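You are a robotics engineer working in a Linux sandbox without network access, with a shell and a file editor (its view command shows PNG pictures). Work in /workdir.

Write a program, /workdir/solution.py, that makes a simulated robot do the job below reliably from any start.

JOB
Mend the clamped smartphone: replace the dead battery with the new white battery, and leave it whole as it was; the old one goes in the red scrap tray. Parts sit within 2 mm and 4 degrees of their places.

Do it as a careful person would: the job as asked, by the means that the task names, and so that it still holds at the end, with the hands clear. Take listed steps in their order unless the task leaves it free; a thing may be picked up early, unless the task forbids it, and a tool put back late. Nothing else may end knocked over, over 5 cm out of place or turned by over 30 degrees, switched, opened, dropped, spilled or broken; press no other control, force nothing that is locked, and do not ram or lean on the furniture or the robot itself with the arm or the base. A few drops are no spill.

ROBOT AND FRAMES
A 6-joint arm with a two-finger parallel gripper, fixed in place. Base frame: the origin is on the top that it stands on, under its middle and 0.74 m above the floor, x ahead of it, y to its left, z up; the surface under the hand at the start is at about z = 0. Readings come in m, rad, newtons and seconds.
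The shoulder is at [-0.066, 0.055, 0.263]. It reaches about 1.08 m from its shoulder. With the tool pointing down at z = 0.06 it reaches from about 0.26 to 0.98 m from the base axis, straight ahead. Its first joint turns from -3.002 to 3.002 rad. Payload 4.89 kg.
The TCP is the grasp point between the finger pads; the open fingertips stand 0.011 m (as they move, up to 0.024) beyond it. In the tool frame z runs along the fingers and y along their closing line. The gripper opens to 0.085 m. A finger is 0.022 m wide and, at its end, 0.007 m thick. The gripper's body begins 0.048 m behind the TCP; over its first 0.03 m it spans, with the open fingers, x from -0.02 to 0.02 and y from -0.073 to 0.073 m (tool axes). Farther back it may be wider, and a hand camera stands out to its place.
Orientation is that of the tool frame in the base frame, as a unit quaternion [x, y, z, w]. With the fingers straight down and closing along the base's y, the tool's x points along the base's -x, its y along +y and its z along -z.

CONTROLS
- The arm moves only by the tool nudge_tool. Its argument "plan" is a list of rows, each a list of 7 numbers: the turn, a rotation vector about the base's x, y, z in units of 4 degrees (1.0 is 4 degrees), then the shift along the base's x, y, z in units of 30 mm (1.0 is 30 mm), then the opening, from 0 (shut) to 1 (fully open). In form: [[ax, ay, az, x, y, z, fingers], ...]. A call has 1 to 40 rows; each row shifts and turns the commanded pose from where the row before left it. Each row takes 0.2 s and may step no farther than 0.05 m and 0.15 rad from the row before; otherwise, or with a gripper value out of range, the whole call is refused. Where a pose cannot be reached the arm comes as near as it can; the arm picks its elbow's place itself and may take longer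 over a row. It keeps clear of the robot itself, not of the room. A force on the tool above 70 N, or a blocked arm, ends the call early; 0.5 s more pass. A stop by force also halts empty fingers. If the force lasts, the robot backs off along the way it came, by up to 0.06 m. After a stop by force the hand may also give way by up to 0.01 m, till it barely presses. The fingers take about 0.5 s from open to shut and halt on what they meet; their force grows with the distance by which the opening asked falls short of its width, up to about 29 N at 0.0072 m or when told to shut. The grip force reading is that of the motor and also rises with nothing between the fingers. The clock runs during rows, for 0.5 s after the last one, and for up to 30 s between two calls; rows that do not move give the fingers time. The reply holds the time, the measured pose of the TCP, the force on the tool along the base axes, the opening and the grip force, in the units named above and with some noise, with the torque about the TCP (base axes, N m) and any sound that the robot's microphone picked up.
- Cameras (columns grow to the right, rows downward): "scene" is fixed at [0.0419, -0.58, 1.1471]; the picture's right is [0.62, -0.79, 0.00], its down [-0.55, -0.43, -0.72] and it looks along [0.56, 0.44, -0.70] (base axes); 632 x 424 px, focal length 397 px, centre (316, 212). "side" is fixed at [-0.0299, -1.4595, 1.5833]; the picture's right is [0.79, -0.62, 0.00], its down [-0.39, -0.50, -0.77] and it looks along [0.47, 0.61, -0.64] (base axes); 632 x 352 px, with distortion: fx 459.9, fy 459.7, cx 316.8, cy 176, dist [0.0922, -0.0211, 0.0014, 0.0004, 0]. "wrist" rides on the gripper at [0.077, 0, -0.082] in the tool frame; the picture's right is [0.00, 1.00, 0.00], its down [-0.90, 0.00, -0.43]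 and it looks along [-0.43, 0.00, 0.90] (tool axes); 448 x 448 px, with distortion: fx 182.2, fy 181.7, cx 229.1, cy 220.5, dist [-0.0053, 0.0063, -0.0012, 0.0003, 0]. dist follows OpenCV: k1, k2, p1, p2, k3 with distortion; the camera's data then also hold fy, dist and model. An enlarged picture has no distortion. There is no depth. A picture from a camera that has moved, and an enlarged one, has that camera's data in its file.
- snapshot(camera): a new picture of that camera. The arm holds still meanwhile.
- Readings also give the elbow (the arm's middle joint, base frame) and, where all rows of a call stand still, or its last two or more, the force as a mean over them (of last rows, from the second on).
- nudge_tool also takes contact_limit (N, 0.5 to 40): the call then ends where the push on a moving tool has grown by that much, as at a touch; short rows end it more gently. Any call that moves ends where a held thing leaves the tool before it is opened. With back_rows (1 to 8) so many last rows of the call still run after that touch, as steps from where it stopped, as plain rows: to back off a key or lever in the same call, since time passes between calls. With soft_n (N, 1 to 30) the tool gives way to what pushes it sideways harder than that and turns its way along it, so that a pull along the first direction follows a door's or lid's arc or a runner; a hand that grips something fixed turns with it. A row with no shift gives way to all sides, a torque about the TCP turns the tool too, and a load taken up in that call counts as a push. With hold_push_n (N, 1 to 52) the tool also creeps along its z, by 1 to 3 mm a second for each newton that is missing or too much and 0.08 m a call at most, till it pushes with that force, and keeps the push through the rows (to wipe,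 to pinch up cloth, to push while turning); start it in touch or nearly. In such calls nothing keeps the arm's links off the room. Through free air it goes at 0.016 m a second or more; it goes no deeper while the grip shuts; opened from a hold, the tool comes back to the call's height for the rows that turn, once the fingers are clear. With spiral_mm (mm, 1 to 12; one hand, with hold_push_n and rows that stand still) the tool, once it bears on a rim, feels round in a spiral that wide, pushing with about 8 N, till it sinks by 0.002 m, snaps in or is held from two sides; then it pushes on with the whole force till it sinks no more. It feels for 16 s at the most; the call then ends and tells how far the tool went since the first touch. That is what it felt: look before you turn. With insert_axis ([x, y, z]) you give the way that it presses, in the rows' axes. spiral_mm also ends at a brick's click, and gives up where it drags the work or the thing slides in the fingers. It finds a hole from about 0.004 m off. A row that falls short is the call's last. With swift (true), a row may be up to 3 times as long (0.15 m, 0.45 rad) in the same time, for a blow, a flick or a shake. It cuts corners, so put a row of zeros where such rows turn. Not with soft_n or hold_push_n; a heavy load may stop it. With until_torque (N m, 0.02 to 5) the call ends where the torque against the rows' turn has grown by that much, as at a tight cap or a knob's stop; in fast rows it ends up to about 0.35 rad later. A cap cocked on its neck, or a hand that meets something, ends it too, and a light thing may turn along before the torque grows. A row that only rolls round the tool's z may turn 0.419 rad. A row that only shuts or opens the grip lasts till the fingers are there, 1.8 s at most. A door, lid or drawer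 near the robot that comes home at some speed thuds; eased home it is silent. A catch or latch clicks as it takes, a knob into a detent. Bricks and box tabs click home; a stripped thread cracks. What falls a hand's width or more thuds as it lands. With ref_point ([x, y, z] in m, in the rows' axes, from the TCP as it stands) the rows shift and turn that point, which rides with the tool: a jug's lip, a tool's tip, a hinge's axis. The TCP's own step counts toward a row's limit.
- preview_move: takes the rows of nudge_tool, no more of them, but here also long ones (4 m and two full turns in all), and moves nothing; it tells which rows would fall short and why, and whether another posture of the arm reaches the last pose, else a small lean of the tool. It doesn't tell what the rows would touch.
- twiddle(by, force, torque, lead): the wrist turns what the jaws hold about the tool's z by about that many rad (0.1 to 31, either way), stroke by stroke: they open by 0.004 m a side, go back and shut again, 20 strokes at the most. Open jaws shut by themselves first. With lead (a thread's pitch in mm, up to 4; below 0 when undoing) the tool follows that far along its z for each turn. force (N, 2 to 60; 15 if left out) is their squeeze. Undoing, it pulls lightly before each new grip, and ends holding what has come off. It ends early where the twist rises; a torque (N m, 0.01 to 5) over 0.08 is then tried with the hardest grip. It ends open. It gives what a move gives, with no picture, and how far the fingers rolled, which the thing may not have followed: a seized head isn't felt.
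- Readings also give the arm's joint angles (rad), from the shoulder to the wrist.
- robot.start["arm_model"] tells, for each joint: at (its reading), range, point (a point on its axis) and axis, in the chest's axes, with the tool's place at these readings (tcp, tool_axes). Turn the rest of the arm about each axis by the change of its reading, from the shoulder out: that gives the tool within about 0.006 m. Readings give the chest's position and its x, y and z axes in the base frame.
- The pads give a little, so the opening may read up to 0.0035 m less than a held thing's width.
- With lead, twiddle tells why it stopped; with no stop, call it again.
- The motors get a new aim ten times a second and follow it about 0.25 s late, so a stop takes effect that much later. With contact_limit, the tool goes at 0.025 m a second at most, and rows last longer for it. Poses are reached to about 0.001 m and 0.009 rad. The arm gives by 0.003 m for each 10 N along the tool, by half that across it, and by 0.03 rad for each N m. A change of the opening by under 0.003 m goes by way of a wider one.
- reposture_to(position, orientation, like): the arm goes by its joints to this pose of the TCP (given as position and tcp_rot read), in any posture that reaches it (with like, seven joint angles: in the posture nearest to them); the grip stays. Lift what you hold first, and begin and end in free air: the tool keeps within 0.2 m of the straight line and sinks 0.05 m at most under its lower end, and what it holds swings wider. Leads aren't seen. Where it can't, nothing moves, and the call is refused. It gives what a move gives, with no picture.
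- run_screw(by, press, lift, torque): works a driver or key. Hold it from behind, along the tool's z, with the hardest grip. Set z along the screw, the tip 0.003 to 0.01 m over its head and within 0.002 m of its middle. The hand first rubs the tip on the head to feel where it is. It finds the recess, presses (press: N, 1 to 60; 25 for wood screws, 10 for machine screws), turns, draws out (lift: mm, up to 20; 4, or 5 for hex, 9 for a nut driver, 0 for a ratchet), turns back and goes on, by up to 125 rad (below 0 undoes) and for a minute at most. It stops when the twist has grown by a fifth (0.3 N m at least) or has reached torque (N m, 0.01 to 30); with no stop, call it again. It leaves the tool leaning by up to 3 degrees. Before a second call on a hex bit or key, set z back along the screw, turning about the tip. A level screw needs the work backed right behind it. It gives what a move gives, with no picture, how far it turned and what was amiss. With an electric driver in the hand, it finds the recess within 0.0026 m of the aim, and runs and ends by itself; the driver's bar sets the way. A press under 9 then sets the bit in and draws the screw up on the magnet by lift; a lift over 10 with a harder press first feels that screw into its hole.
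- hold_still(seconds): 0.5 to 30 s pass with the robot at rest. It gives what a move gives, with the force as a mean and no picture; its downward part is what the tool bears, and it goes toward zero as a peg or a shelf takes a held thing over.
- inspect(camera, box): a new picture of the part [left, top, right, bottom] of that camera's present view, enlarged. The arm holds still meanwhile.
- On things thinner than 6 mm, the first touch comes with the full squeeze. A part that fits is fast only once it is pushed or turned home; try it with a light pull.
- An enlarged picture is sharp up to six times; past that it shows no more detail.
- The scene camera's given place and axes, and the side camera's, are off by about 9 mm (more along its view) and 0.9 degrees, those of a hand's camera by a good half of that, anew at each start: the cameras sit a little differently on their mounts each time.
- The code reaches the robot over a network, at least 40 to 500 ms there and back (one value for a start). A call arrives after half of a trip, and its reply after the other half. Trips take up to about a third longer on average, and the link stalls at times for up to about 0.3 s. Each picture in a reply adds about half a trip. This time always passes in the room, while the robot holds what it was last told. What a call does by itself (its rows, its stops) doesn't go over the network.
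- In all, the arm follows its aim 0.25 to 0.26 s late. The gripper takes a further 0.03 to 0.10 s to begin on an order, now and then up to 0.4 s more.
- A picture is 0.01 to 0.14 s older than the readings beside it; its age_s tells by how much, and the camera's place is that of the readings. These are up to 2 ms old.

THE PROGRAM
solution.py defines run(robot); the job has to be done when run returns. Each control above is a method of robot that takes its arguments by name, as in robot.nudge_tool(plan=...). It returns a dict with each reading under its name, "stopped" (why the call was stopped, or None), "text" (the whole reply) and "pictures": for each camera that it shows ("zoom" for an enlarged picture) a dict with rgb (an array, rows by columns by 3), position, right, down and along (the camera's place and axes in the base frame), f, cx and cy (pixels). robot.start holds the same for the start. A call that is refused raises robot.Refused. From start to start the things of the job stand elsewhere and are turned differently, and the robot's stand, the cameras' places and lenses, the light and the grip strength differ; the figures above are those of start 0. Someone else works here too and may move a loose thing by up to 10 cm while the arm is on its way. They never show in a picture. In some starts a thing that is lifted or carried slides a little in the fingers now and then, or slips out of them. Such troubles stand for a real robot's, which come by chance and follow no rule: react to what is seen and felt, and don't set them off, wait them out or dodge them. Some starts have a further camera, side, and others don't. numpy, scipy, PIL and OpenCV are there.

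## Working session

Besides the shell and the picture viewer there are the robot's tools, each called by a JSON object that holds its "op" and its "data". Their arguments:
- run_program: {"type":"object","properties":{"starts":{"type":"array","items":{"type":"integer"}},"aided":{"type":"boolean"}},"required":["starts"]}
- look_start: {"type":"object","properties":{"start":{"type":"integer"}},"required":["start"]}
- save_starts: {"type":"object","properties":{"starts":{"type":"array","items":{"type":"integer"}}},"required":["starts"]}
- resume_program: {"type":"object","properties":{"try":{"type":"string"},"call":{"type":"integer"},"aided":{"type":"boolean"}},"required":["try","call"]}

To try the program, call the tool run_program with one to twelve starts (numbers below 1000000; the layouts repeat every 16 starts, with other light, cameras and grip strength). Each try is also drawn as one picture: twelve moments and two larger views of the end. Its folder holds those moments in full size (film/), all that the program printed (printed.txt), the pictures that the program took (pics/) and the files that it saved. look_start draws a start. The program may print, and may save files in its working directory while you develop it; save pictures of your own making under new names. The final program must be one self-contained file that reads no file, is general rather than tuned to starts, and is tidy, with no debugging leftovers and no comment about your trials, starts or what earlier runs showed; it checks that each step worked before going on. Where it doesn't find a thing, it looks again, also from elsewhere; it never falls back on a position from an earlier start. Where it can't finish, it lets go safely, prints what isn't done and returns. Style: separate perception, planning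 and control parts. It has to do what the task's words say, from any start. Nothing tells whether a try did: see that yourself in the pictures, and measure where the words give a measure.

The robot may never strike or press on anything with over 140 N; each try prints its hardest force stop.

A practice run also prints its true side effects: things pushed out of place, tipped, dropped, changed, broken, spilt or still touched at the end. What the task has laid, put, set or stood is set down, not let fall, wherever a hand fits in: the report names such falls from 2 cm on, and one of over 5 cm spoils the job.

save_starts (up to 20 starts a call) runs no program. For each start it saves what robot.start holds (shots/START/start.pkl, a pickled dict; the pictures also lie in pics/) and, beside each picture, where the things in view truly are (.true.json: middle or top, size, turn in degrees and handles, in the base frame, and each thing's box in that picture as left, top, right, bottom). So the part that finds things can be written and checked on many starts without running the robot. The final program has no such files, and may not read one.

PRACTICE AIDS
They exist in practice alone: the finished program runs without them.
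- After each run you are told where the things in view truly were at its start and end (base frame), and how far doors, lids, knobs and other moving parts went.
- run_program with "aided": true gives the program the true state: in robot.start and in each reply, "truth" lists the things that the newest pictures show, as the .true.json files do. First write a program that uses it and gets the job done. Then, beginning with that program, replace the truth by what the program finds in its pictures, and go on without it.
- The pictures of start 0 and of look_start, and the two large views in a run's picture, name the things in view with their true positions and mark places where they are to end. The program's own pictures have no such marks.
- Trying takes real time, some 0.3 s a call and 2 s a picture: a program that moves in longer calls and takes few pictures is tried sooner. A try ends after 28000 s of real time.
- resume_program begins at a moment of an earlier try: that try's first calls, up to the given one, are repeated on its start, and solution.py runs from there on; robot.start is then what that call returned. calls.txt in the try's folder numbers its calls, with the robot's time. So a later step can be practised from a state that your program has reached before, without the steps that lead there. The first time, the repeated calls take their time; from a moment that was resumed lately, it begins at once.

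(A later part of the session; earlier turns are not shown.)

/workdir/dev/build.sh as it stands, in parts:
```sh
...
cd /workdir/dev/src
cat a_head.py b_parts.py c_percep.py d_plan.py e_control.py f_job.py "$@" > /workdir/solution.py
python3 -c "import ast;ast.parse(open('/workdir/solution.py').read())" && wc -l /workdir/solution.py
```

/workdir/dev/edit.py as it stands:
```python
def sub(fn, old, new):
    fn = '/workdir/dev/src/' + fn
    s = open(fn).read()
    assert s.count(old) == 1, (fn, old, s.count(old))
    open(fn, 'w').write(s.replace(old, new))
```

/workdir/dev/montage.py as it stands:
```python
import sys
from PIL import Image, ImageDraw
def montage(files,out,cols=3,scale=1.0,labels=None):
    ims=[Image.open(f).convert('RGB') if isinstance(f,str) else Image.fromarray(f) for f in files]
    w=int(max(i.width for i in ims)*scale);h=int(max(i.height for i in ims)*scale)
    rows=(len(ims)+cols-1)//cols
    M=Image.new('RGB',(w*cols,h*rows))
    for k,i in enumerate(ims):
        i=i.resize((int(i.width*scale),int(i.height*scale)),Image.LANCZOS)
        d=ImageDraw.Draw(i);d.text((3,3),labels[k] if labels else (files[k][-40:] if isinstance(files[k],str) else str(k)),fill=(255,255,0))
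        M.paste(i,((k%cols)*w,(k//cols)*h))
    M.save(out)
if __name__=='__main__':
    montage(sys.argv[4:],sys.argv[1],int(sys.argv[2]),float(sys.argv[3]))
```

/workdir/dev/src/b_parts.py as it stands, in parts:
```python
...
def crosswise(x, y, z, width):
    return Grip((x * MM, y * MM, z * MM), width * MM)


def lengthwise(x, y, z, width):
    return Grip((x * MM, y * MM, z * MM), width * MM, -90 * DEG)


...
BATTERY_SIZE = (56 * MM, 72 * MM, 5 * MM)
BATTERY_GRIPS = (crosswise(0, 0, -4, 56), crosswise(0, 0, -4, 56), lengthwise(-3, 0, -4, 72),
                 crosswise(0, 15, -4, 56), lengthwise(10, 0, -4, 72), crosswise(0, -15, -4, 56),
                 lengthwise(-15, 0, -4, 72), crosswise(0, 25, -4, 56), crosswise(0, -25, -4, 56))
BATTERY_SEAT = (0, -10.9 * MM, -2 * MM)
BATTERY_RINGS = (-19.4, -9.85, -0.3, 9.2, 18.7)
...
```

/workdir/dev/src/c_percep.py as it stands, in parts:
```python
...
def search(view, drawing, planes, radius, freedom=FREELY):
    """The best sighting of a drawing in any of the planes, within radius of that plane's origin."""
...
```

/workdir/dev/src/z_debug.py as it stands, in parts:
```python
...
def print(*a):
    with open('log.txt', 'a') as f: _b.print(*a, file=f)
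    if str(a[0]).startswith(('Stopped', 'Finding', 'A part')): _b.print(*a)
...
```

View /workdir/runs/057_start284/film.png

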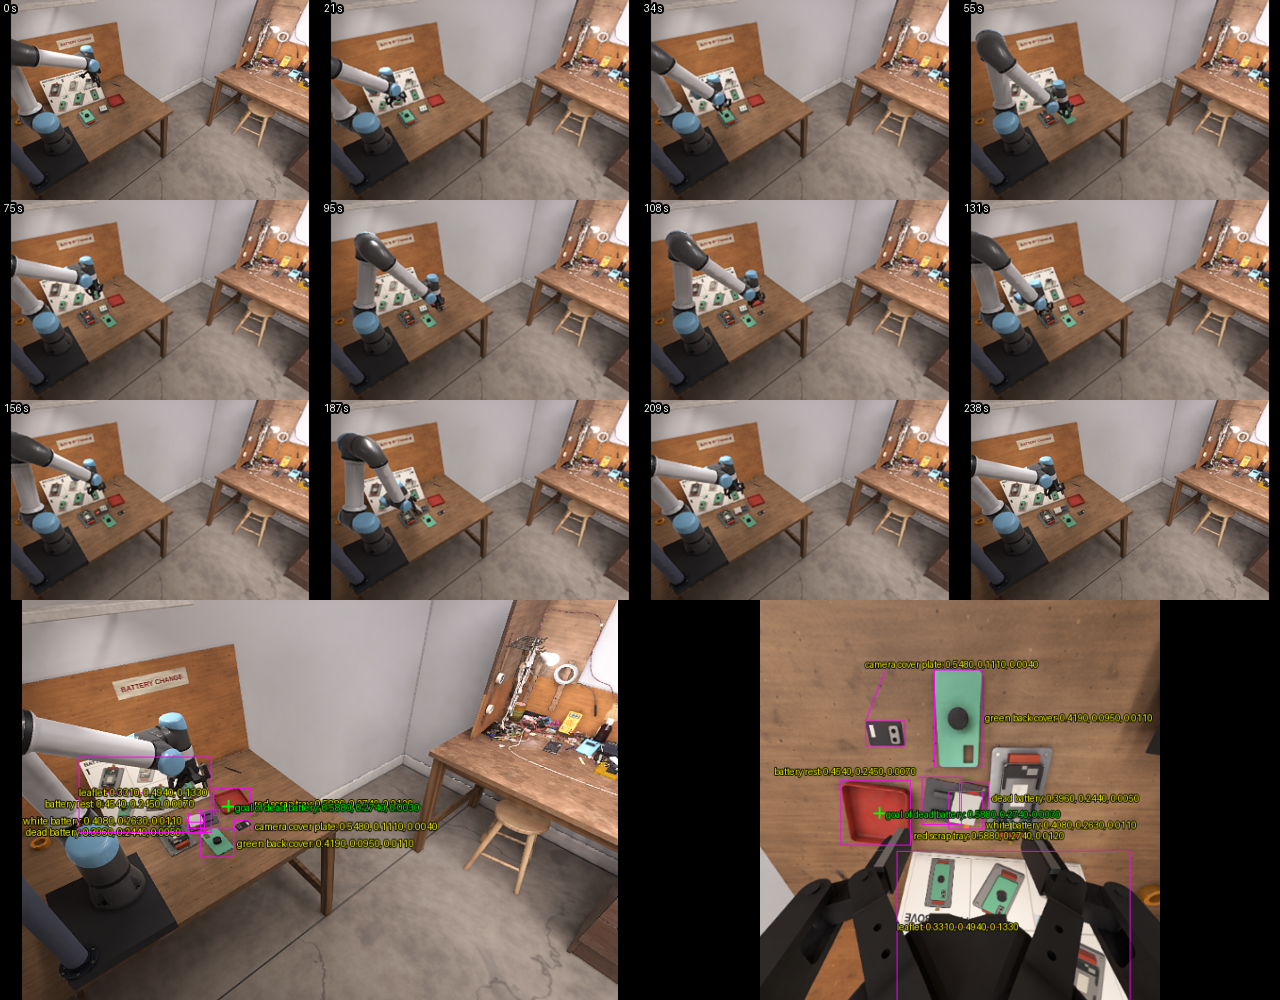

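```bash
cd /workdir; grep -n -A45 "FORCED DROP" runs/057_start284/log.txt | cut -c1-170 | head -60; sed -n 144,160p runs/057_start278/log.txt | cut -c1-170; cat dev/sv.py
```

```text
71:Trouble with the dead battery: FORCED DROP at [146.  16.].
72-  recover  t=143.6 call=131 cpu=4
73-    fingers 68 -> 67.2 ff 0.0 F [-0.12 -0.08  0.13] z 64.7
74-  locate scrap tray t=146.9 call=133 cpu=4
75-    sight scrap tray: v25 q 1.00 [283.48  44.88  23.5 ] yaw 172.10 tilt [0. 0.] TRUE [0.588, 0.274, 0.012] -8.0 tilt 0
76-  locate dead battery t=150.3 call=137 cpu=4
77-    search v26 dead battery n3 r0.02: q 0.19 [150.56  10.45  38.77] yaw -16.67 tilt [-0.85 -1.8 ]
78-    sight dead battery: NONE
79-    search v27 dead battery n4 r0.14: q 0.91 [89.95  2.93 14.08] yaw -13.11 tilt [-19.88   4.94]
80-    sight dead battery: v28 q 0.97 [90.09  3.11 14.4 ] yaw -13.07 tilt [-20.09   4.94] TRUE [0.396, 0.239, 0.013] -13.0 tilt 22
81-  pick dead battery t=159.1 call=146 cpu=8
82-    grip [-3.  0. -4.] -90 misses 0
83-    spots [array([ 207., -203.]), array([ 267., -203.]), array([331., -95.])]
84-    sight dead battery: v29 q 0.98 [90.59  2.58 14.37] yaw -12.85 tilt [-21.02   4.48] TRUE [0.396, 0.239, 0.013] -13.0 tilt 22
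85-    feel short -0.2 lateral [-0.38 -0.2 ] F [0.03 0.56 1.3 ]
86-    fingers 69 -> 71.2 ff 6.5 F [-0.33  0.46  0.7 ] z 23.9
87-      [183.9] [85.1   3.82 26.9 ] yaw -102.53 tilt [-14.76   1.95] F [-0.86 -0.82  3.35] T [0.05, -0.06, 0.02] o 0.0604  stopped in row 3: the held thing left the tool
88-Trouble with the dead battery: it slipped out of the fingers.
89-  recover  t=183.9 call=166 cpu=8
90-    fingers 65 -> 65.4 ff 0.1 F [-0.21  0.33  0.06] z 26.9
91-  locate scrap tray t=187.2 call=168 cpu=8
92-    sight scrap tray: v30 q 1.00 [283.38  44.87  23.5 ] yaw 172.13 tilt [0. 0.] TRUE [0.588, 0.274, 0.012] -8.0 tilt 0
93-  locate dead battery t=192.9 call=172 cpu=8
94-    search v31 dead battery n3 r0.02: q 0.49 [90.39  8.83  6.9 ] yaw -13.71 tilt [-4.12 -1.53]
95-    sight dead battery: NONE
96-    search v32 dead battery n4 r0.14: q 0.32 [-1.3  98.62  3.18] yaw 94.96 tilt [4.25 1.8 ]
97-    search v33 dead battery n24 r0.07: q 0.17 [ 77.15 -38.95  18.28] yaw -107.07 tilt [-13.98  12.21]
98-    search v34 dead battery n4 r0.25: q 0.33 [223.86  -4.41  25.82] yaw 9.54 tilt [ 4.77 -1.79]
99-    search v35 dead battery n4 r0.25: q 0.43 [234.92 141.87 -27.  ] yaw 74.53 tilt [7.02 0.9 ]
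100-    search v36 dead battery n4 r0.25: q 0.53 [  2.38 236.22 -10.23] yaw -18.11 tilt [9.59 6.87]
101-    search v37 dead battery n4 r0.25: q 0.46 [-47.7  -24.5  -97.74] yaw -95.25 tilt [32.47 11.93]
102-    search v38 dead battery n4 r0.25: q 0.44 [214.57   4.86 -12.32] yaw -91.22 tilt [6.38 4.09]
103-Stopped: the dead battery was not found. Not done: put the dead battery in the scrap tray; fit the new battery; fit the camera cover plate; fit the back cover; leave 
104-  withdraw  t=231.8 call=196 cpu=32
  locate scrap tray t=334.3 call=271 cpu=19
    sight scrap tray: v48 q 1.00 [327.51   9.28  23.5 ] yaw -167.54 tilt [0. 0.] TRUE [0.63, 0.19, 0.012] 12.0 tilt 0
  locate dead battery t=340.0 call=275 cpu=19
    search v49 dead battery n3 r0.02: q 0.12 [109.9   -6.5   26.85] yaw -0.61 tilt [-21.24   2.69]
    sight dead battery: NONE
    search v50 dead battery n4 r0.14: q 0.28 [12.71 93.17 23.01] yaw -29.28 tilt [-0.98 -0.27]
    search v51 dead battery n24 r0.07: q 0.15 [ 69.26 -36.57 -22.55] yaw -108.06 tilt [ 27.25 -30.95]
    search v52 dead battery n4 r0.25: q 0.37 [-25.86 -68.14 -22.51] yaw -33.09 tilt [12.28 25.08]
    search v53 dead battery n4 r0.25: q 0.42 [374.61  95.05 -19.07] yaw 107.68 tilt [-2.06 -2.84]
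    search v54 dead battery n4 r0.25: q 0.50 [-83.7  163.2   31.18] yaw 164.85 tilt [2.61 6.3 ]
    search v55 dead battery n4 r0.25: q 0.41 [  60.07 -122.28   97.26] yaw -96.20 tilt [ 7.02 27.66]
    search v56 dead battery n4 r0.25: q 0.39 [302.46 -53.48  36.06] yaw -72.22 tilt [-1.04  2.73]
Stopped: the dead battery was not found. Not done: put the dead battery in the scrap tray; fit the new battery; fit the camera cover plate; fit the back cover; leave the 
  withdraw  t=384.0 call=299 cpu=46
"""show saved views: python3 dev/sv.py run n n n"""
import sys,glob; sys.path.insert(0,'/workdir/dev')
import pickle,time
exec(''.join(open(f'/workdir/dev/src/{n}.py').read() for n in ('a_head','b_parts','c_percep','d_plan')))
from montage import montage
np.set_printoptions(precision=2,suppress=True,linewidth=170)
PARTS={p.name:p for p in (COVER,PLATE,NEW_BATTERY,DEAD_BATTERY,TRAY)}
def rundir(run): a,_,b=str(run).partition('_'); return glob.glob(f'/workdir/runs/{int(a):03d}_start{b or chr(42)}')[0]
def getv(run,n):
    d=pickle.load(open(f'{rundir(run)}/v{int(n):03d}.pkl','rb')); return View(d,d['camera'],d['tool'],d['opening']),d['tag']
def show(v,d,T,sc=2):
    im=cv2.resize(v.rgb.astype(np.uint8),None,fx=sc,fy=sc,interpolation=cv2.INTER_CUBIC)
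    if d is None: return im
    m=Matches(v,d,T,0.6); W=apply(T,d.points); sh=v.shows(W)
    for p,k in zip(v.project(W),sh): cv2.circle(im,tuple(int(a) for a in np.clip((p+.5)*sc,-9999,9999)),1,(255,255,0) if k else (0,0,255),-1)
    ok=abs(m.misfit(T))<m.tolerance
    for p,k in zip(m.pixels,ok): cv2.circle(im,tuple(int(a) for a in (p+.5)*sc),1,(0,255,255) if k else (255,0,0),-1)
    return im
def desc(T): return f'{T[:3,3]*1000} yaw {yaw_of(T)/DEG:.2f} tilt {T[:2,2]/DEG}'
if __name__=='__main__':
    ims=[]
    for n in sys.argv[2:]:
        v,tag=getv(sys.argv[1],n); ims.append(show(v,PARTS[tag[0]].drawing if tag[0] in PARTS else None,tag[1]))
    k=len(ims); montage(ims,'/tmp/m.png',min(k,2) if k<=4 else 3 if k<=6 else 4,0.9 if k<=2 else 0.7 if k<=4 else 0.55 if k<=6 else 0.45,sys.argv[2:])
```

```bash
cd /workdir; python3 dev/sv.py 57_284 28 29 31 32
```

```text
(no output)
```

View /tmp/m.png

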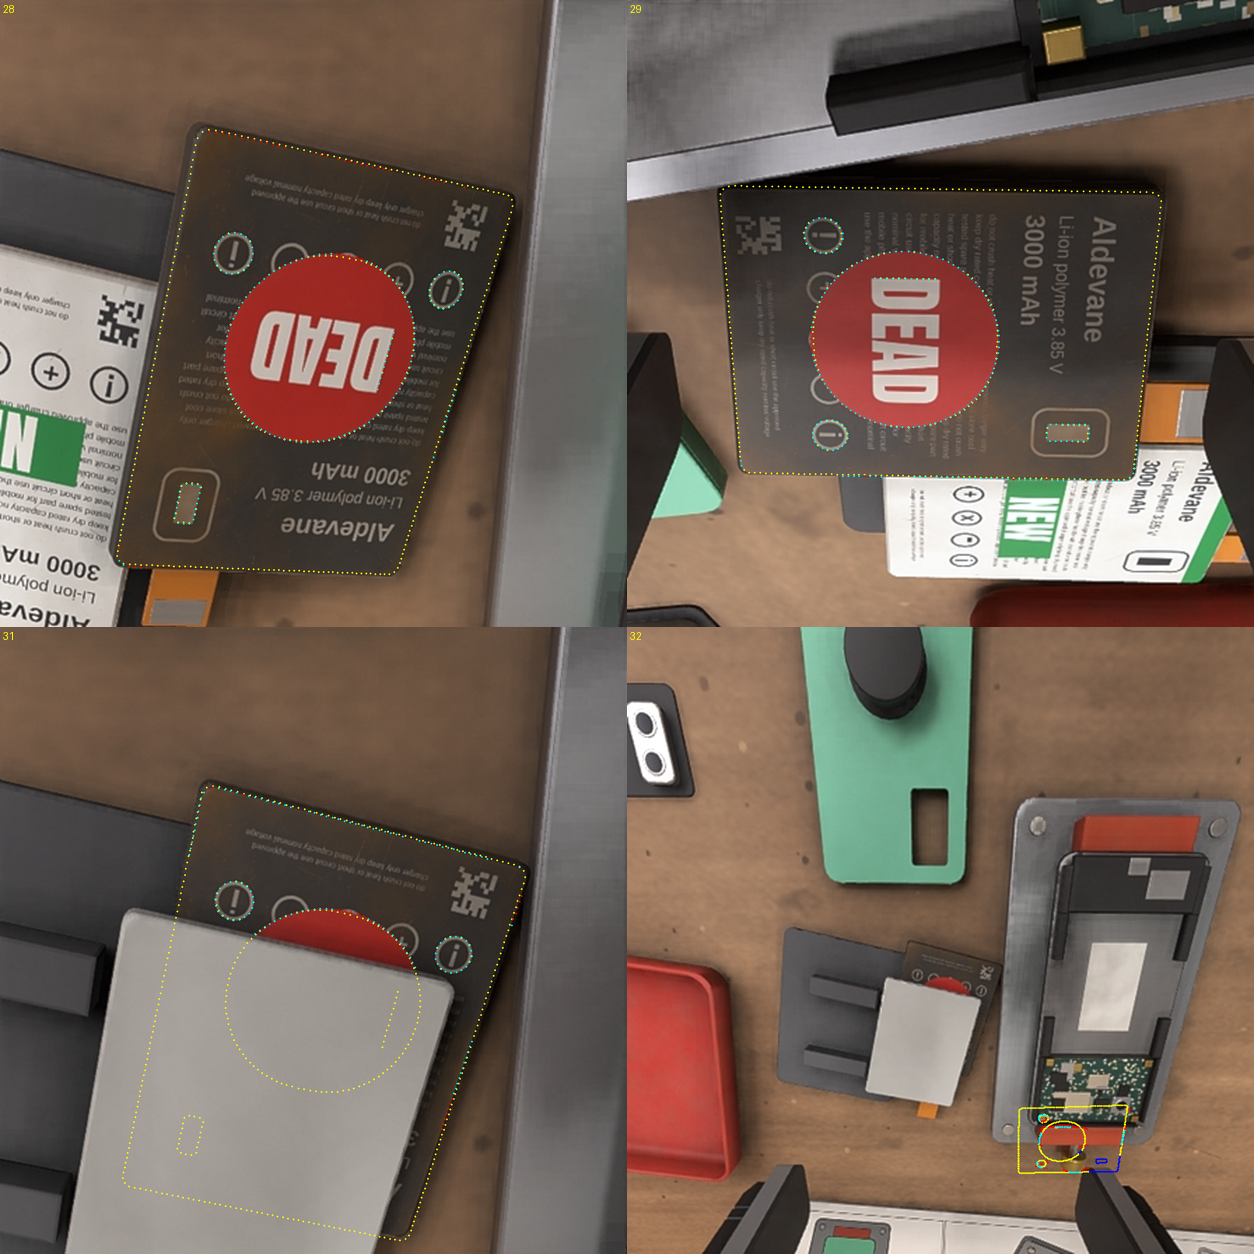

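```bash
cd /workdir; cat > dev/picks.py <<'EOF'
import re,glob,sys
for run in sys.argv[1:]:
  for f in sorted(glob.glob(f'/workdir/runs/{int(run):03d}_start*/log.txt')):
    L=open(f).read().split('\n')
    for i,l in enumerate(L):
        if re.match(r'  pick (dead|new) battery',l):
            blk=[]
            for m in L[i+1:]:
                if re.match(r'  \w|Trouble|Done|Stopped',m): end=m; break
                blk.append(m)
            g=[m for m in blk if 'grip' in m[:10]]; s=[m for m in blk if m.startswith('    sight') and 'NONE' not in m]
            if not s or not g: continue
            mm=re.search(r'\[(.*?)\] yaw (\S+) tilt \[(.*?)\]',s[0]); p=[float(x) for x in mm[1].split()]; t=[float(x) for x in mm[3].split()]
            if max(map(abs,t))<2.5: continue
            fi=[re.search(r'-> (\S+) ff (\S+) F \[(.*?)\]',m) for m in blk if m.startswith('    fingers')]
            fe=[re.search(r'short (\S+)',m)[1] for m in blk if m.startswith('    feel')]
            print(f.split('/')[-2][1:].replace('_start','/'),l.split()[1],[round(x) for x in p],round(float(mm[2])),[round(x) for x in t],re.sub(r'\s+',' ',g[0])[6:].replace('misses','m').replace('.',''),fe[:1],[(x[1],round(float(x[3].split()[2]))) for x in fi],'OK' if not end.startswith('Trouble') or 'DROP' in end else end.split(': ')[1][:22])
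EOF
python3 dev/picks.py 55 56 57
```

```text
55/256 dead [73, -25, 10] 3 [10, 0] [-3 0 -4] -90 m 0 ['-0.1'] [('70.2', 4), ('64.5', 12)] the fingers did not cl
55/256 dead [75, -21, 9] 4 [9, 0] [10 0 -4] -90 m 1 ['0.1'] [('70.5', 4), ('64.4', 14)] the fingers did not cl
55/256 dead [74, -17, 9] 6 [9, 0] [-15 0 -4] -90 m 2 ['-0.5'] [('71.5', 1), ('71.5', 1)] OK
55/256 new [71, 12, 10] -4 [10, 0] [-3 0 -4] -90 m 0 ['0.0'] [('71.9', 0), ('71.9', 1)] OK
55/258 dead [285, 43, 19] 12 [22, 4] [-3 0 -4] -90 m 0 ['-0.9'] [('71.7', 3), ('71.7', 3)] OK
55/258 dead [283, 44, 19] 12 [22, 5] [-3 0 -4] -90 m 0 ['0.3'] [('71.3', 0), ('71.3', 1)] OK
55/258 new [72, -4, 10] 1 [10, 0] [-3 0 -4] -90 m 0 ['0.4'] [('71.2', 0), ('71.2', 0)] OK
55/259 dead [183, -47, 17] 2 [-26, -1] [-3 0 -4] -90 m 0 ['-0.2'] [('68.4', 1)] it slipped out of the 
55/259 dead [178, -34, 8] 2 [7, 0] [10 0 -4] -90 m 1 ['0.2'] [('69.7', 6)] the fingers did not cl
55/259 dead [179, -32, 8] 3 [7, 0] [-15 0 -4] -90 m 2 ['-0.0'] [('71.8', 0), ('71.2', 0)] OK
55/259 new [70, 17, 12] 7 [5, 0] [-3 0 -4] -90 m 0 ['-0.0'] [('70.3', 6)] the fingers did not cl
55/259 new [72, 19, 12] 7 [5, 0] [-3 0 -4] -90 m 2 ['-0.3'] [('71.6', 0), ('71.6', 1)] OK
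55/260 dead [65, -17, 11] 4 [11, 0] [-3 0 -4] -90 m 0 ['-0.1'] [('72.4', 2), ('72.4', 4)] OK
55/260 new [105, 3, 6] 8 [-4, -1] [ 0 0 -4] 0 m 0 ['-0.5'] [('55.5', 3), ('55.5', 4)] OK
55/262 dead [77, -7, 9] 2 [9, 0] [-3 0 -4] -90 m 0 ['0.8'] [('72.1', 1), ('72.1', 1)] OK
55/262 new [59, -13, 19] 0 [31, 0] [-3 0 -4] -90 m 0 ['-0.3'] [('71.4', 0), ('71.4', 1)] OK
55/264 dead [100, -24, 7] 21 [-5, -2] [-3 0 -4] -90 m 0 ['0.4'] [('69.4', 2), ('65.5', 8)] the fingers did not cl
55/264 dead [98, -23, 7] 20 [-4, -2] [ 0 0 -4] 0 m 1 ['10.2'] [] the fingers met someth
55/264 dead [99, -23, 7] 20 [-4, -2] [-15 0 -4] -90 m 2 ['-0.5'] [('71.7', 4), ('71.7', 8)] OK
55/265 dead [93, 23, 16] -24 [-22, 10] [-3 0 -4] -90 m 0 ['0.5'] [] it slipped out of the 
55/265 dead [95, 35, 7] -28 [-4, 3] [ 0 0 -4] 0 m 1 ['4.5'] [] the fingers met someth
55/265 dead [96, 35, 7] -28 [-4, 3] [-3 0 -4] -90 m 2 ['-0.4'] [('70.8', 8)] the fingers did not cl
55/265 dead [94, 11, 7] -24 [-4, 2] [10 0 -4] -90 m 4 ['-0.2'] [('70.4', 7)] the fingers did not cl
55/265 dead [95, 12, 7] -25 [-4, 2] [ 0 -15 -4] 0 m 5 ['10.0'] [] the fingers met someth
55/265 dead [95, 11, 7] -25 [-4, 2] [-15 0 -4] -90 m 6 ['3.3'] [] the fingers met someth
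55/265 dead [95, 12, 7] -25 [-4, 2] [ 0 25 -4] 0 m 7 ['9.8'] [] the fingers met someth
55/265 new [96, -11, 7] -18 [-4, 2] [-3 0 -4] -90 m 0 ['0.4'] [('71.6', 5), ('71.6', 6)] it slipped out of the 
55/265 new [99, -5, 8] -19 [-4, 2] [10 0 -4] -90 m 1 ['0.5'] [('70.4', 6), ('65.6', 14)] the fingers did not cl
55/265 new [101, 0, 8] -19 [-4, 2] [-15 0 -4] -90 m 2 ['-0.1'] [('71.6', 0), ('71.6', 1)] OK
55/266 new [69, -12, 11] -1 [5, 0] [-3 0 -4] -90 m 0 ['-0.4'] [('71.6', 1), ('71.0', 1)] OK
55/267 dead [96, -6, 14] -2 [-21, 0] [-3 0 -4] -90 m 0 ['-0.2'] [] it slipped out of the 
55/267 dead [94, -6, 7] -5 [-5, 0] [10 0 -4] -90 m 1 ['0.1'] [('71.5', 4), ('68.0', 10)] the fingers did not cl
55/267 dead [95, -3, 7] -5 [-5, 0] [-15 0 -4] -90 m 2 ['-0.3'] [('71.8', 1), ('71.8', 0)] OK
55/267 new [69, -2, 10] 7 [10, 0] [-3 0 -4] -90 m 0 ['-0.2'] [('71.6', 3), ('71.6', 3)] OK
56/265 new [93, 11, 12] -22 [-15, 6] [-3 0 -4] -90 m 0 ['-0.4'] [('71.4', 1), ('71.4', 0)] OK
56/270 dead [4, -10, 32] -1 [-5, -1] [ 0 -05 -4 ] 0 m 0 ['0.0'] [('55.4', 1), ('55.4', 0)] OK
56/270 new [104, 17, 12] -9 [-15, 2] [-3 0 -4] -90 m 0 ['-0.3'] [('71.6', 1), ('71.6', 1)] OK
56/270 new [104, 18, 12] -8 [-15, 2] [-3 0 -4] -90 m 0 ['0.3'] [('71.7', 0), ('71.7', 0)] OK
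56/271 new [93, 34, 13] 18 [-16, -6] [-3 0 -4] -90 m 0 ['-0.0'] [('71.6', 0), ('71.6', 0)] OK
56/272 new [73, 11, 10] -12 [9, 0] [-3 0 -4] -90 m 0 ['-0.2'] [('71.6', 0), ('71.5', 3)] OK
56/273 dead [16, -5, 34] 1 [-3, 0] [ 0 0 -4] 0 m 0 ['-0.2'] [('55.2', 0), ('55.2', 0)] OK
56/273 new [67, -1, 10] 0 [12, 0] [-3 0 -4] -90 m 0 ['-0.2'] [] it slipped out of the 
56/273 new [67, 4, 10] 0 [12, 0] [10 0 -4] -90 m 1 ['0.2'] [('70.4', 5), ('60.6', 7)] the fingers did not cl
56/273 new [70, 13, 10] 3 [10, 0] [-15 0 -4] -90 m 2 ['0.5'] [('71.3', 0), ('71.3', 1)] OK
56/274 dead [14, -9, 34] 1 [-3, 0] [ 0 0 -4] 0 m 0 ['-0.0'] [('55.5', 0), ('55.2', 0)] OK
56/274 new [144, 7, 16] -2 [-24, 1] [-3 0 -4] -90 m 0 ['0.1'] [('68.9', 1), ('65.6', 5)] the fingers did not cl
56/274 new [116, 10, 10] -37 [-6, -7] [ 0 0 -4] 0 m 1 ['4.3'] [] the fingers met someth
56/274 new [116, 10, 9] -37 [-6, -8] [ 0 15 -4] 0 m 2 ['4.7'] [] the fingers met someth
56/274 new [116, 9, 10] -37 [-6, -7] [ 0 -15 -4] 0 m 3 ['-0.3'] [('55.4', 2), ('55.4', 3)] OK
56/275 dead [59, -17, 19] 0 [32, 0] [-3 0 -4] -90 m 0 ['0.1'] [('71.6', 1), ('71.6', 0)] OK
56/279 dead [66, -20, 10] -1 [12, 0] [-3 0 -4] -90 m 0 ['-0.1'] [('70.1', 8)] it slipped out of the 
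56/279 dead [69, -14, 10] 2 [11, 0] [10 0 -4] -90 m 1 ['0.0'] [('70.0', 7)] it slipped out of the 
56/279 dead [67, -5, 10] 4 [11, 0] [-15 0 -4] -90 m 2 ['0.1'] [('71.4', 1), ('71.0', 1)] OK
56/279 new [68, -10, 10] 12 [10, 0] [-3 0 -4] -90 m 0 ['-0.2'] [('71.0', 1), ('71.0', 1)] it cannot be seen in t
56/283 dead [85, -8, 7] 2 [-5, 0] [ 0 0 -4] 0 m 0 ['6.2'] [] the fingers met someth
56/283 dead [86, -8, 7] 3 [-5, 0] [ 0 0 -4] 0 m 1 ['6.1'] [] the fingers met someth
56/283 dead [87, -8, 7] 3 [-5, 0] [-3 0 -4] -90 m 2 ['0.4'] [('69.9', 12)] it slipped out of the 
56/283 dead [87, -7, 7] 3 [-5, 0] [ 0 15 -4] 0 m 3 ['5.9'] [] the fingers met someth
56/283 dead [87, -8, 7] 4 [-5, 0] [10 0 -4] -90 m 4 ['0.4'] [('70.1', 7), ('63.1', 6)] the fingers did not cl
56/283 dead [87, -4, 9] 3 [-2, 5] [ 0 -25 -4] 0 m 5 ['0.7'] [('52.2', 2), ('46.5', 2)] the fingers did not cl
56/283 new [105, 17, 8] 0 [-5, 1] [-3 0 -4] -90 m 0 ['-0.4'] [('71.1', 4), ('71.1', 3)] OK
57/276 dead [171, -42, 19] -1 [3, -14] [ 0 0 -4] 0 m 0 ['-0.1'] [('55.5', 0), ('55.5', 0)] OK
57/276 new [71, -6, 10] 1 [10, 0] [-3 0 -4] -90 m 0 ['-0.1'] [('69.8', 7)] it slipped out of the 
57/276 new [73, -1, 10] 2 [10, 0] [10 0 -4] -90 m 1 ['0.1'] [('70.3', 6), ('61.5', 9)] the fingers did not cl
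57/276 new [73, 8, 10] 3 [9, 0] [-15 0 -4] -90 m 2 ['-0.1'] [('71.4', 0), ('71.6', 1)] OK
57/277 dead [72, -9, 10] 0 [10, 0] [-3 0 -4] -90 m 0 ['-0.1'] [('72.2', 0), ('72.2', 0)] OK
57/277 new [66, 1, 10] 1 [12, 0] [-3 0 -4] -90 m 0 ['0.1'] [('70.0', 8)] it slipped out of the 
57/277 new [67, 6, 10] 2 [11, 0] [10 0 -4] -90 m 1 ['0.4'] [] it slipped out of the 
57/277 new [68, 10, 10] 3 [11, 0] [-15 0 -4] -90 m 2 ['-0.1'] [('71.1', 0), ('71.1', 1)] OK
57/278 dead [95, -7, 15] -4 [-20, -1] [-3 0 -4] -90 m 0 ['-0.4'] [('69.5', 5), ('60.8', 8)] the fingers did not cl
57/278 dead [92, 3, 15] -6 [-22, 3] [10 0 -4] -90 m 1 ['-0.2'] [('69.3', 0), ('62.1', 0)] the fingers did not cl
57/279 dead [57, -17, 20] 0 [32, 0] [-3 0 -4] -90 m 0 ['-0.5'] [('71.0', 0), ('71.0', 0)] OK
57/279 new [76, -16, 10] 7 [9, 0] [-3 0 -4] -90 m 0 ['0.3'] [('71.2', 0), ('71.2', 0)] OK
57/280 dead [68, -18, 10] 9 [10, 0] [-3 0 -4] -90 m 0 ['0.5'] [('71.6', 0), ('71.6', 0)] OK
57/281 dead [27, -6, 34] -2 [-5, 0] [ 0 0 -4] 0 m 0 ['-0.3'] [('55.7', 0), ('55.7', 1)] OK
57/281 new [67, -2, 12] 6 [6, 0] [-3 0 -4] -90 m 0 ['0.5'] [('71.9', 5)] it slipped out of the 
57/281 new [67, 3, 12] 6 [6, 0] [10 0 -4] -90 m 1 ['0.9'] [('69.4', 4), ('61.4', 12)] the fingers did not cl
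57/281 new [66, 9, 12] 7 [6, 0] [-15 0 -4] -90 m 2 ['0.3'] [('71.2', 0), ('71.2', 0)] OK
57/282 dead [165, 20, 21] -14 [5, 22] [ 0 0 -4] 0 m 0 ['-0.0'] [('55.8', 1), ('55.1', 0)] OK
57/283 dead [57, -13, 20] 0 [32, 0] [-3 0 -4] -90 m 0 ['0.3'] [('71.1', 0), ('71.1', 1)] OK
57/283 new [101, 15, 8] -4 [-6, 1] [-3 0 -4] -90 m 0 ['0.0'] [('70.1', 7)] it slipped out of the 
57/283 new [101, 14, 8] -6 [-6, 1] [10 0 -4] -90 m 1 ['-0.3'] [('70.3', 7)] it slipped out of the 
57/283 new [100, 16, 7] -6 [-6, 1] [-15 0 -4] -90 m 2 ['0.1'] [('71.6', 0), ('71.2', 0)] OK
57/284 dead [91, 3, 14] -13 [-21, 4] [-3 0 -4] -90 m 0 ['-0.2'] [('71.2', 1)] it slipped out of the 
57/285 dead [94, 9, 7] 2 [-3, 1] [ 0 0 -4] 0 m 0 ['4.0'] [] the fingers met someth
57/285 dead [94, 9, 7] 2 [-3, 1] [ 0 0 -4] 0 m 1 ['-0.1'] [('55.0', 3), ('55.0', 4)] OK
57/285 new [87, -21, 9] -15 [2, 7] [ 0 0 -4] 0 m 0 ['1.9'] [] the fingers met someth
57/285 new [87, -21, 9] -15 [3, 6] [ 0 0 -4] 0 m 1 ['1.3'] [] the fingers met someth
57/285 new [87, -21, 9] -15 [3, 6] [ 0 15 -4] 0 m 2 ['1.5'] [] the fingers met someth
57/285 new [87, -21, 9] -15 [3, 6] [ 0 -15 -4] 0 m 3 ['0.4'] [('54.2', 3), ('47.3', 5)] the fingers did not cl
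57/285 new [88, -20, 7] -11 [-4, 1] [10 0 -4] -90 m 4 ['0.5'] [('70.4', 3), ('63.4', 11)] the fingers did not cl
57/285 new [88, -14, 6] -8 [-3, 1] [ 0 -15 -4] 0 m 5 ['6.4'] [] the fingers met someth
57/285 new [88, -15, 7] -8 [-4, 1] [-15 0 -4] -90 m 6 ['0.2'] [('71.2', 0), ('71.2', 1)] OK
```

```bash
cd /workdir/dev; python3 - <<'EOF'
from edit import sub
sub('b_parts.py','''BATTERY_GRIPS = (crosswise(0, 0, -4, 56), crosswise(0, 0, -4, 56), lengthwise(-3, 0, -4, 72),
                 crosswise(0, 15, -4, 56), lengthwise(10, 0, -4, 72), crosswise(0, -15, -4, 56),
                 lengthwise(-15, 0, -4, 72), crosswise(0, 25, -4, 56), crosswise(0, -25, -4, 56))
''','''# A battery's connector sticks out of the +x half of its +y end, so the lengthwise grips keep to the -x half.
BATTERY_GRIPS = (crosswise(0, 0, -4, 56), crosswise(0, 0, -4, 56), lengthwise(-8, 0, -4, 72),
                 crosswise(0, 15, -4, 56), lengthwise(-15, 0, -4, 72), crosswise(0, -15, -4, 56),
                 lengthwise(-21, 0, -4, 72), crosswise(0, 25, -4, 56), crosswise(0, -25, -4, 56))
''')
EOF
./build.sh z_debug.py x9.py
```

```text
1412 /workdir/solution.py
```

{"op": "run_program", "data": {"starts": [278,284,265,267,286,287,288,289,290,291,292,293], "aided": true}}

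```text
start 278: the program ran to its end; ended at 919 s after 672 calls; force stops 0; side effects: none; picture: runs/058_start278/film.png
truly, at the start (base frame, m): white battery middle [0.449, 0.187, 0.017], turned 0.0 degrees; camera cover plate middle [0.303, 0.228, 0.032], turned 0.0 degrees; green back cover middle [0.303, 0.18, 0.036], turned 0.0 degrees; red scrap tray top [0.63, 0.19, 0.003], turned 12.0 degrees; battery rest middle [0.449, 0.18, 0.007], turned 0.0 degrees; red scrap tray middle [0.63, 0.19, 0.012], turned 12.0 degrees; leaflet middle [0.24, 0.416, 0.133], turned 7.0 degrees
truly, at the end (base frame, m): white battery middle [0.303, 0.175, 0.028], turned 0.0 degrees; camera cover plate middle [0.303, 0.228, 0.032], turned 0.0 degrees; green back cover middle [0.303, 0.18, 0.036], turned 0.0 degrees; dead battery middle [0.631, 0.19, 0.007], turned 12.0 degrees; red scrap tray top [0.63, 0.19, 0.003], turned 12.0 degrees; battery rest middle [0.449, 0.18, 0.007], turned 0.0 degrees; red scrap tray middle [0.63, 0.19, 0.012], turned 12.0 degrees; leaflet middle [0.24, 0.416, 0.133], turned 7.0 degrees

start 284: the program ran to its end; ended at 1196 s after 1095 calls; force stops 0; side effects: none; picture: runs/058_start284/film.png
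truly, at the start (base frame, m): white battery middle [0.452, 0.252, 0.017], turned -13.0 degrees; camera cover plate middle [0.304, 0.278, 0.032], turned 0.0 degrees; green back cover middle [0.304, 0.23, 0.036], turned 0.0 degrees; red scrap tray top [0.588, 0.274, 0.003], turned -8.0 degrees; battery rest middle [0.45, 0.246, 0.007], turned -13.0 degrees; red scrap tray middle [0.588, 0.274, 0.012], turned -8.0 degrees; leaflet middle [0.331, 0.494, 0.133], turned -5.0 degrees; steel tweezers middle [0.724, 0.505, 0.002], turned 20.0 degrees
truly, at the end (base frame, m): white battery middle [0.304, 0.225, 0.028], turned 0.0 degrees; camera cover plate middle [0.391, 0.225, 0.006], turned -1.0 degrees; green back cover middle [0.419, 0.094, 0.011], turned 0.0 degrees; dead battery middle [0.587, 0.274, 0.007], turned -8.0 degrees; red scrap tray top [0.588, 0.274, 0.003], turned -8.0 degrees; battery rest middle [0.454, 0.244, 0.007], turned -10.0 degrees; red scrap tray middle [0.588, 0.274, 0.012], turned -8.0 degrees; leaflet middle [0.331, 0.494, 0.133], turned -5.0 degrees
Stopped: no attempt to fit the camera cover plate worked. Not done: fit the camera cover plate; fit the back cover; leave the dead battery in the scrap tray.

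start 265: the program ran to its end; ended at 503 s after 392 calls; force stops 0; side effects: none; picture: runs/058_start265/film.png
truly, at the start (base frame, m): white battery middle [0.403, 0.305, 0.017], turned -32.0 degrees; camera cover plate middle [0.254, 0.328, 0.032], turned 0.0 degrees; green back cover middle [0.254, 0.28, 0.036], turned 0.0 degrees; red scrap tray top [0.591, 0.336, 0.003], turned -26.0 degrees; battery rest middle [0.4, 0.299, 0.007], turned -32.0 degrees; red scrap tray middle [0.591, 0.336, 0.012], turned -26.0 degrees
truly, at the end (base frame, m): white battery middle [0.254, 0.275, 0.028], turned 0.0 degrees; camera cover plate middle [0.254, 0.328, 0.032], turned 0.0 degrees; green back cover middle [0.254, 0.28, 0.036], turned 0.0 degrees; dead battery middle [0.592, 0.337, 0.007], turned -26.0 degrees; red scrap tray top [0.591, 0.336, 0.003], turned -26.0 degrees; battery rest middle [0.4, 0.299, 0.007], turned -32.0 degrees; red scrap tray middle [0.591, 0.336, 0.012], turned -26.0 degrees; leaflet middle [0.181, 0.533, 0.133], turned 12.0 degrees

start 267: the program ran to its end; ended at 671 s after 529 calls; force stops 0; side effects: none; picture: runs/058_start267/film.png
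truly, at the start (base frame, m): white battery middle [0.556, 0.263, 0.017], turned -7.0 degrees; camera cover plate middle [0.404, 0.278, 0.032], turned 0.0 degrees; green back cover middle [0.404, 0.23, 0.036], turned 0.0 degrees; red scrap tray top [0.723, 0.231, 0.003], turned -7.0 degrees; leaflet middle [0.459, 0.497, 0.133], turned -4.0 degrees; amber tape roll middle [-0.016, 0.525, 0.01], turned 0.0 degrees
truly, at the end (base frame, m): white battery middle [0.404, 0.225, 0.028], turned 0.0 degrees; camera cover plate middle [0.404, 0.278, 0.032], turned 0.0 degrees; green back cover middle [0.404, 0.23, 0.036], turned 0.0 degrees; dead battery middle [0.724, 0.231, 0.007], turned -7.0 degrees; red scrap tray top [0.723, 0.231, 0.003], turned -7.0 degrees; battery rest middle [0.556, 0.257, 0.007], turned -7.0 degrees; red scrap tray middle [0.723, 0.231, 0.012], turned -7.0 degrees; leaflet middle [0.459, 0.497, 0.133], turned -4.0 degrees

start 286: the program ran to its end; ended at 672 s after 478 calls; force stops 0; side effects: none; picture: runs/058_start286/film.png
truly, at the start (base frame, m): white battery middle [0.219, -0.409, 0.017], turned -105.0 degrees; camera cover plate middle [0.228, -0.254, 0.032], turned -90.0 degrees; green back cover middle [0.18, -0.254, 0.036], turned -90.0 degrees; red scrap tray top [0.084, -0.546, 0.003], turned -90.0 degrees; leaflet middle [0.44, -0.169, 0.133], turned -88.0 degrees; amber tape roll middle [0.475, 0.166, 0.01], turned -90.0 degrees; battery rest middle [0.213, -0.407, 0.007], turned -105.0 degrees
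truly, at the end (base frame, m): white battery middle [0.175, -0.254, 0.028], turned -90.0 degrees; camera cover plate middle [0.228, -0.254, 0.032], turned -90.0 degrees; green back cover middle [0.18, -0.254, 0.036], turned -90.0 degrees; dead battery middle [0.084, -0.546, 0.007], turned -90.0 degrees; red scrap tray top [0.084, -0.546, 0.003], turned -90.0 degrees; battery rest middle [0.213, -0.407, 0.007], turned -105.0 degrees; red scrap tray middle [0.084, -0.546, 0.012], turned -90.0 degrees; leaflet middle [0.44, -0.169, 0.133], turned -88.0 degrees

start 287: the program ran to its end; ended at 703 s after 535 calls; force stops 0; side effects: none; picture: runs/058_start287/film.png
truly, at the start (base frame, m): white battery middle [0.48, 0.334, 0.017], turned 20.0 degrees; camera cover plate middle [0.354, 0.328, 0.032], turned 0.0 degrees; green back cover middle [0.354, 0.28, 0.036], turned 0.0 degrees; red scrap tray top [0.521, 0.154, 0.003], turned 6.0 degrees; leaflet middle [0.485, 0.528, 0.133], turned 2.0 degrees; battery rest middle [0.482, 0.328, 0.007], turned 20.0 degrees
truly, at the end (base frame, m): white battery middle [0.354, 0.275, 0.028], turned 1.0 degrees; camera cover plate middle [0.354, 0.328, 0.032], turned 0.0 degrees; green back cover middle [0.354, 0.28, 0.036], turned 0.0 degrees; dead battery middle [0.521, 0.155, 0.007], turned 7.0 degrees; red scrap tray top [0.522, 0.154, 0.003], turned 6.0 degrees; red scrap tray middle [0.522, 0.154, 0.012], turned 6.0 degrees; battery rest middle [0.482, 0.328, 0.007], turned 20.0 degrees; leaflet middle [0.485, 0.528, 0.133], turned 2.0 degrees

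start 288: the program ran to its end; ended at 923 s after 712 calls; force stops 0; side effects: none; picture: runs/058_start288/film.png
truly, at the start (base frame, m): white battery middle [0.557, 0.326, 0.017], turned -16.0 degrees; camera cover plate middle [0.404, 0.328, 0.032], turned 0.0 degrees; green back cover middle [0.404, 0.28, 0.036], turned 0.0 degrees; red scrap tray top [0.73, 0.222, 0.003], turned -32.0 degrees
truly, at the end (base frame, m): white battery middle [0.404, 0.275, 0.028], turned 0.0 degrees; camera cover plate middle [0.404, 0.328, 0.032], turned 0.0 degrees; green back cover middle [0.404, 0.28, 0.036], turned 0.0 degrees; dead battery middle [0.731, 0.222, 0.007], turned -31.0 degrees; red scrap tray top [0.73, 0.222, 0.003], turned -32.0 degrees; battery rest middle [0.555, 0.32, 0.007], turned -16.0 degrees; red scrap tray middle [0.73, 0.222, 0.012], turned -32.0 degrees; leaflet middle [0.304, 0.515, 0.133], turned 8.0 degrees

start 289: the program ran to its end; ended at 678 s after 469 calls; force stops 0; side effects: none; picture: runs/058_start289/film.png
truly, at the start (base frame, m): white battery middle [0.555, 0.198, 0.017], turned 34.0 degrees; camera cover plate middle [0.404, 0.228, 0.032], turned 0.0 degrees; green back cover middle [0.404, 0.18, 0.036], turned 0.0 degrees; red scrap tray top [0.703, 0.288, 0.003], turned -2.0 degrees
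truly, at the end (base frame, m): white battery middle [0.404, 0.175, 0.028], turned 0.0 degrees; camera cover plate middle [0.404, 0.228, 0.032], turned 0.0 degrees; green back cover middle [0.404, 0.18, 0.036], turned 0.0 degrees; dead battery middle [0.705, 0.289, 0.007], turned -2.0 degrees; red scrap tray top [0.703, 0.288, 0.003], turned -2.0 degrees; battery rest middle [0.559, 0.193, 0.007], turned 34.0 degrees; red scrap tray middle [0.703, 0.288, 0.012], turned -2.0 degrees; leaflet middle [0.337, 0.414, 0.133], turned 10.0 degrees

start 290: the program ran to its end; ended at 503 s after 415 calls; force stops 0; side effects: none; picture: runs/058_start290/film.png
truly, at the start (base frame, m): white battery middle [0.525, 0.295, 0.017], turned -3.0 degrees; camera cover plate middle [0.354, 0.328, 0.032], turned 0.0 degrees; green back cover middle [0.354, 0.28, 0.036], turned 0.0 degrees; red scrap tray top [0.673, 0.334, 0.003], turned 12.0 degrees; leaflet middle [0.258, 0.53, 0.133], turned -7.0 degrees; battery rest middle [0.524, 0.289, 0.007], turned -3.0 degrees
truly, at the end (base frame, m): white battery middle [0.354, 0.275, 0.028], turned 0.0 degrees; camera cover plate middle [0.354, 0.328, 0.032], turned 1.0 degrees; green back cover middle [0.354, 0.28, 0.036], turned 0.0 degrees; dead battery middle [0.674, 0.336, 0.007], turned 12.0 degrees; red scrap tray top [0.673, 0.334, 0.003], turned 12.0 degrees; battery rest middle [0.524, 0.289, 0.007], turned -3.0 degrees; red scrap tray middle [0.673, 0.334, 0.012], turned 12.0 degrees; leaflet middle [0.258, 0.53, 0.133], turned -7.0 degrees

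start 291: the program ran to its end; ended at 674 s after 474 calls; force stops 0; side effects: none; picture: runs/058_start291/film.png
truly, at the start (base frame, m): white battery middle [0.475, 0.334, 0.017], turned -4.0 degrees; camera cover plate middle [0.353, 0.328, 0.032], turned 0.0 degrees; green back cover middle [0.353, 0.28, 0.036], turned 0.0 degrees; red scrap tray top [0.624, 0.22, 0.003], turned 2.0 degrees; red scrap tray middle [0.624, 0.22, 0.012], turned 2.0 degrees; battery rest middle [0.475, 0.328, 0.007], turned -4.0 degrees
truly, at the end (base frame, m): white battery middle [0.353, 0.275, 0.028], turned 0.0 degrees; camera cover plate middle [0.353, 0.328, 0.032], turned 0.0 degrees; green back cover middle [0.353, 0.28, 0.036], turned 0.0 degrees; dead battery middle [0.624, 0.22, 0.007], turned 2.0 degrees; red scrap tray top [0.624, 0.22, 0.003], turned 2.0 degrees; battery rest middle [0.475, 0.328, 0.007], turned -3.0 degrees; red scrap tray middle [0.624, 0.22, 0.012], turned 2.0 degrees; leaflet middle [0.427, 0.526, 0.133], turned -3.0 degrees

start 292: the program ran to its end; ended at 879 s after 610 calls; force stops 0; side effects: none; picture: runs/058_start292/film.png
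truly, at the start (base frame, m): white battery middle [0.466, 0.296, 0.017], turned 13.0 degrees; camera cover plate middle [0.303, 0.328, 0.032], turned 0.0 degrees; green back cover middle [0.303, 0.28, 0.036], turned 0.0 degrees; red scrap tray top [0.619, 0.227, 0.003], turned 15.0 degrees; red scrap tray middle [0.619, 0.227, 0.012], turned 15.0 degrees
truly, at the end (base frame, m): white battery middle [0.303, 0.275, 0.028], turned 0.0 degrees; camera cover plate middle [0.303, 0.328, 0.032], turned 0.0 degrees; green back cover middle [0.303, 0.28, 0.036], turned 0.0 degrees; dead battery middle [0.619, 0.228, 0.007], turned 15.0 degrees; red scrap tray top [0.619, 0.227, 0.003], turned 15.0 degrees; battery rest middle [0.468, 0.29, 0.007], turned 13.0 degrees; red scrap tray middle [0.619, 0.227, 0.012], turned 15.0 degrees; leaflet middle [0.238, 0.519, 0.133], turned 11.0 degrees

start 293: the program ran to its end; ended at 861 s after 697 calls; force stops 0; side effects: none; picture: runs/058_start293/film.png
truly, at the start (base frame, m): white battery middle [0.198, -0.42, 0.017], turned -75.0 degrees; camera cover plate middle [0.228, -0.254, 0.032], turned -90.0 degrees; green back cover middle [0.18, -0.254, 0.036], turned -90.0 degrees; red scrap tray top [0.184, -0.56, 0.003], turned -88.0 degrees
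truly, at the end (base frame, m): white battery middle [0.175, -0.254, 0.028], turned -90.0 degrees; camera cover plate middle [0.228, -0.254, 0.032], turned -90.0 degrees; green back cover middle [0.18, -0.254, 0.036], turned -90.0 degrees; dead battery middle [0.185, -0.56, 0.007], turned -88.0 degrees; red scrap tray top [0.184, -0.56, 0.003], turned -88.0 degrees; battery rest middle [0.192, -0.422, 0.007], turned -75.0 degrees; red scrap tray middle [0.184, -0.56, 0.012], turned -88.0 degrees; leaflet middle [0.417, -0.296, 0.133], turned -95.0 degrees
```

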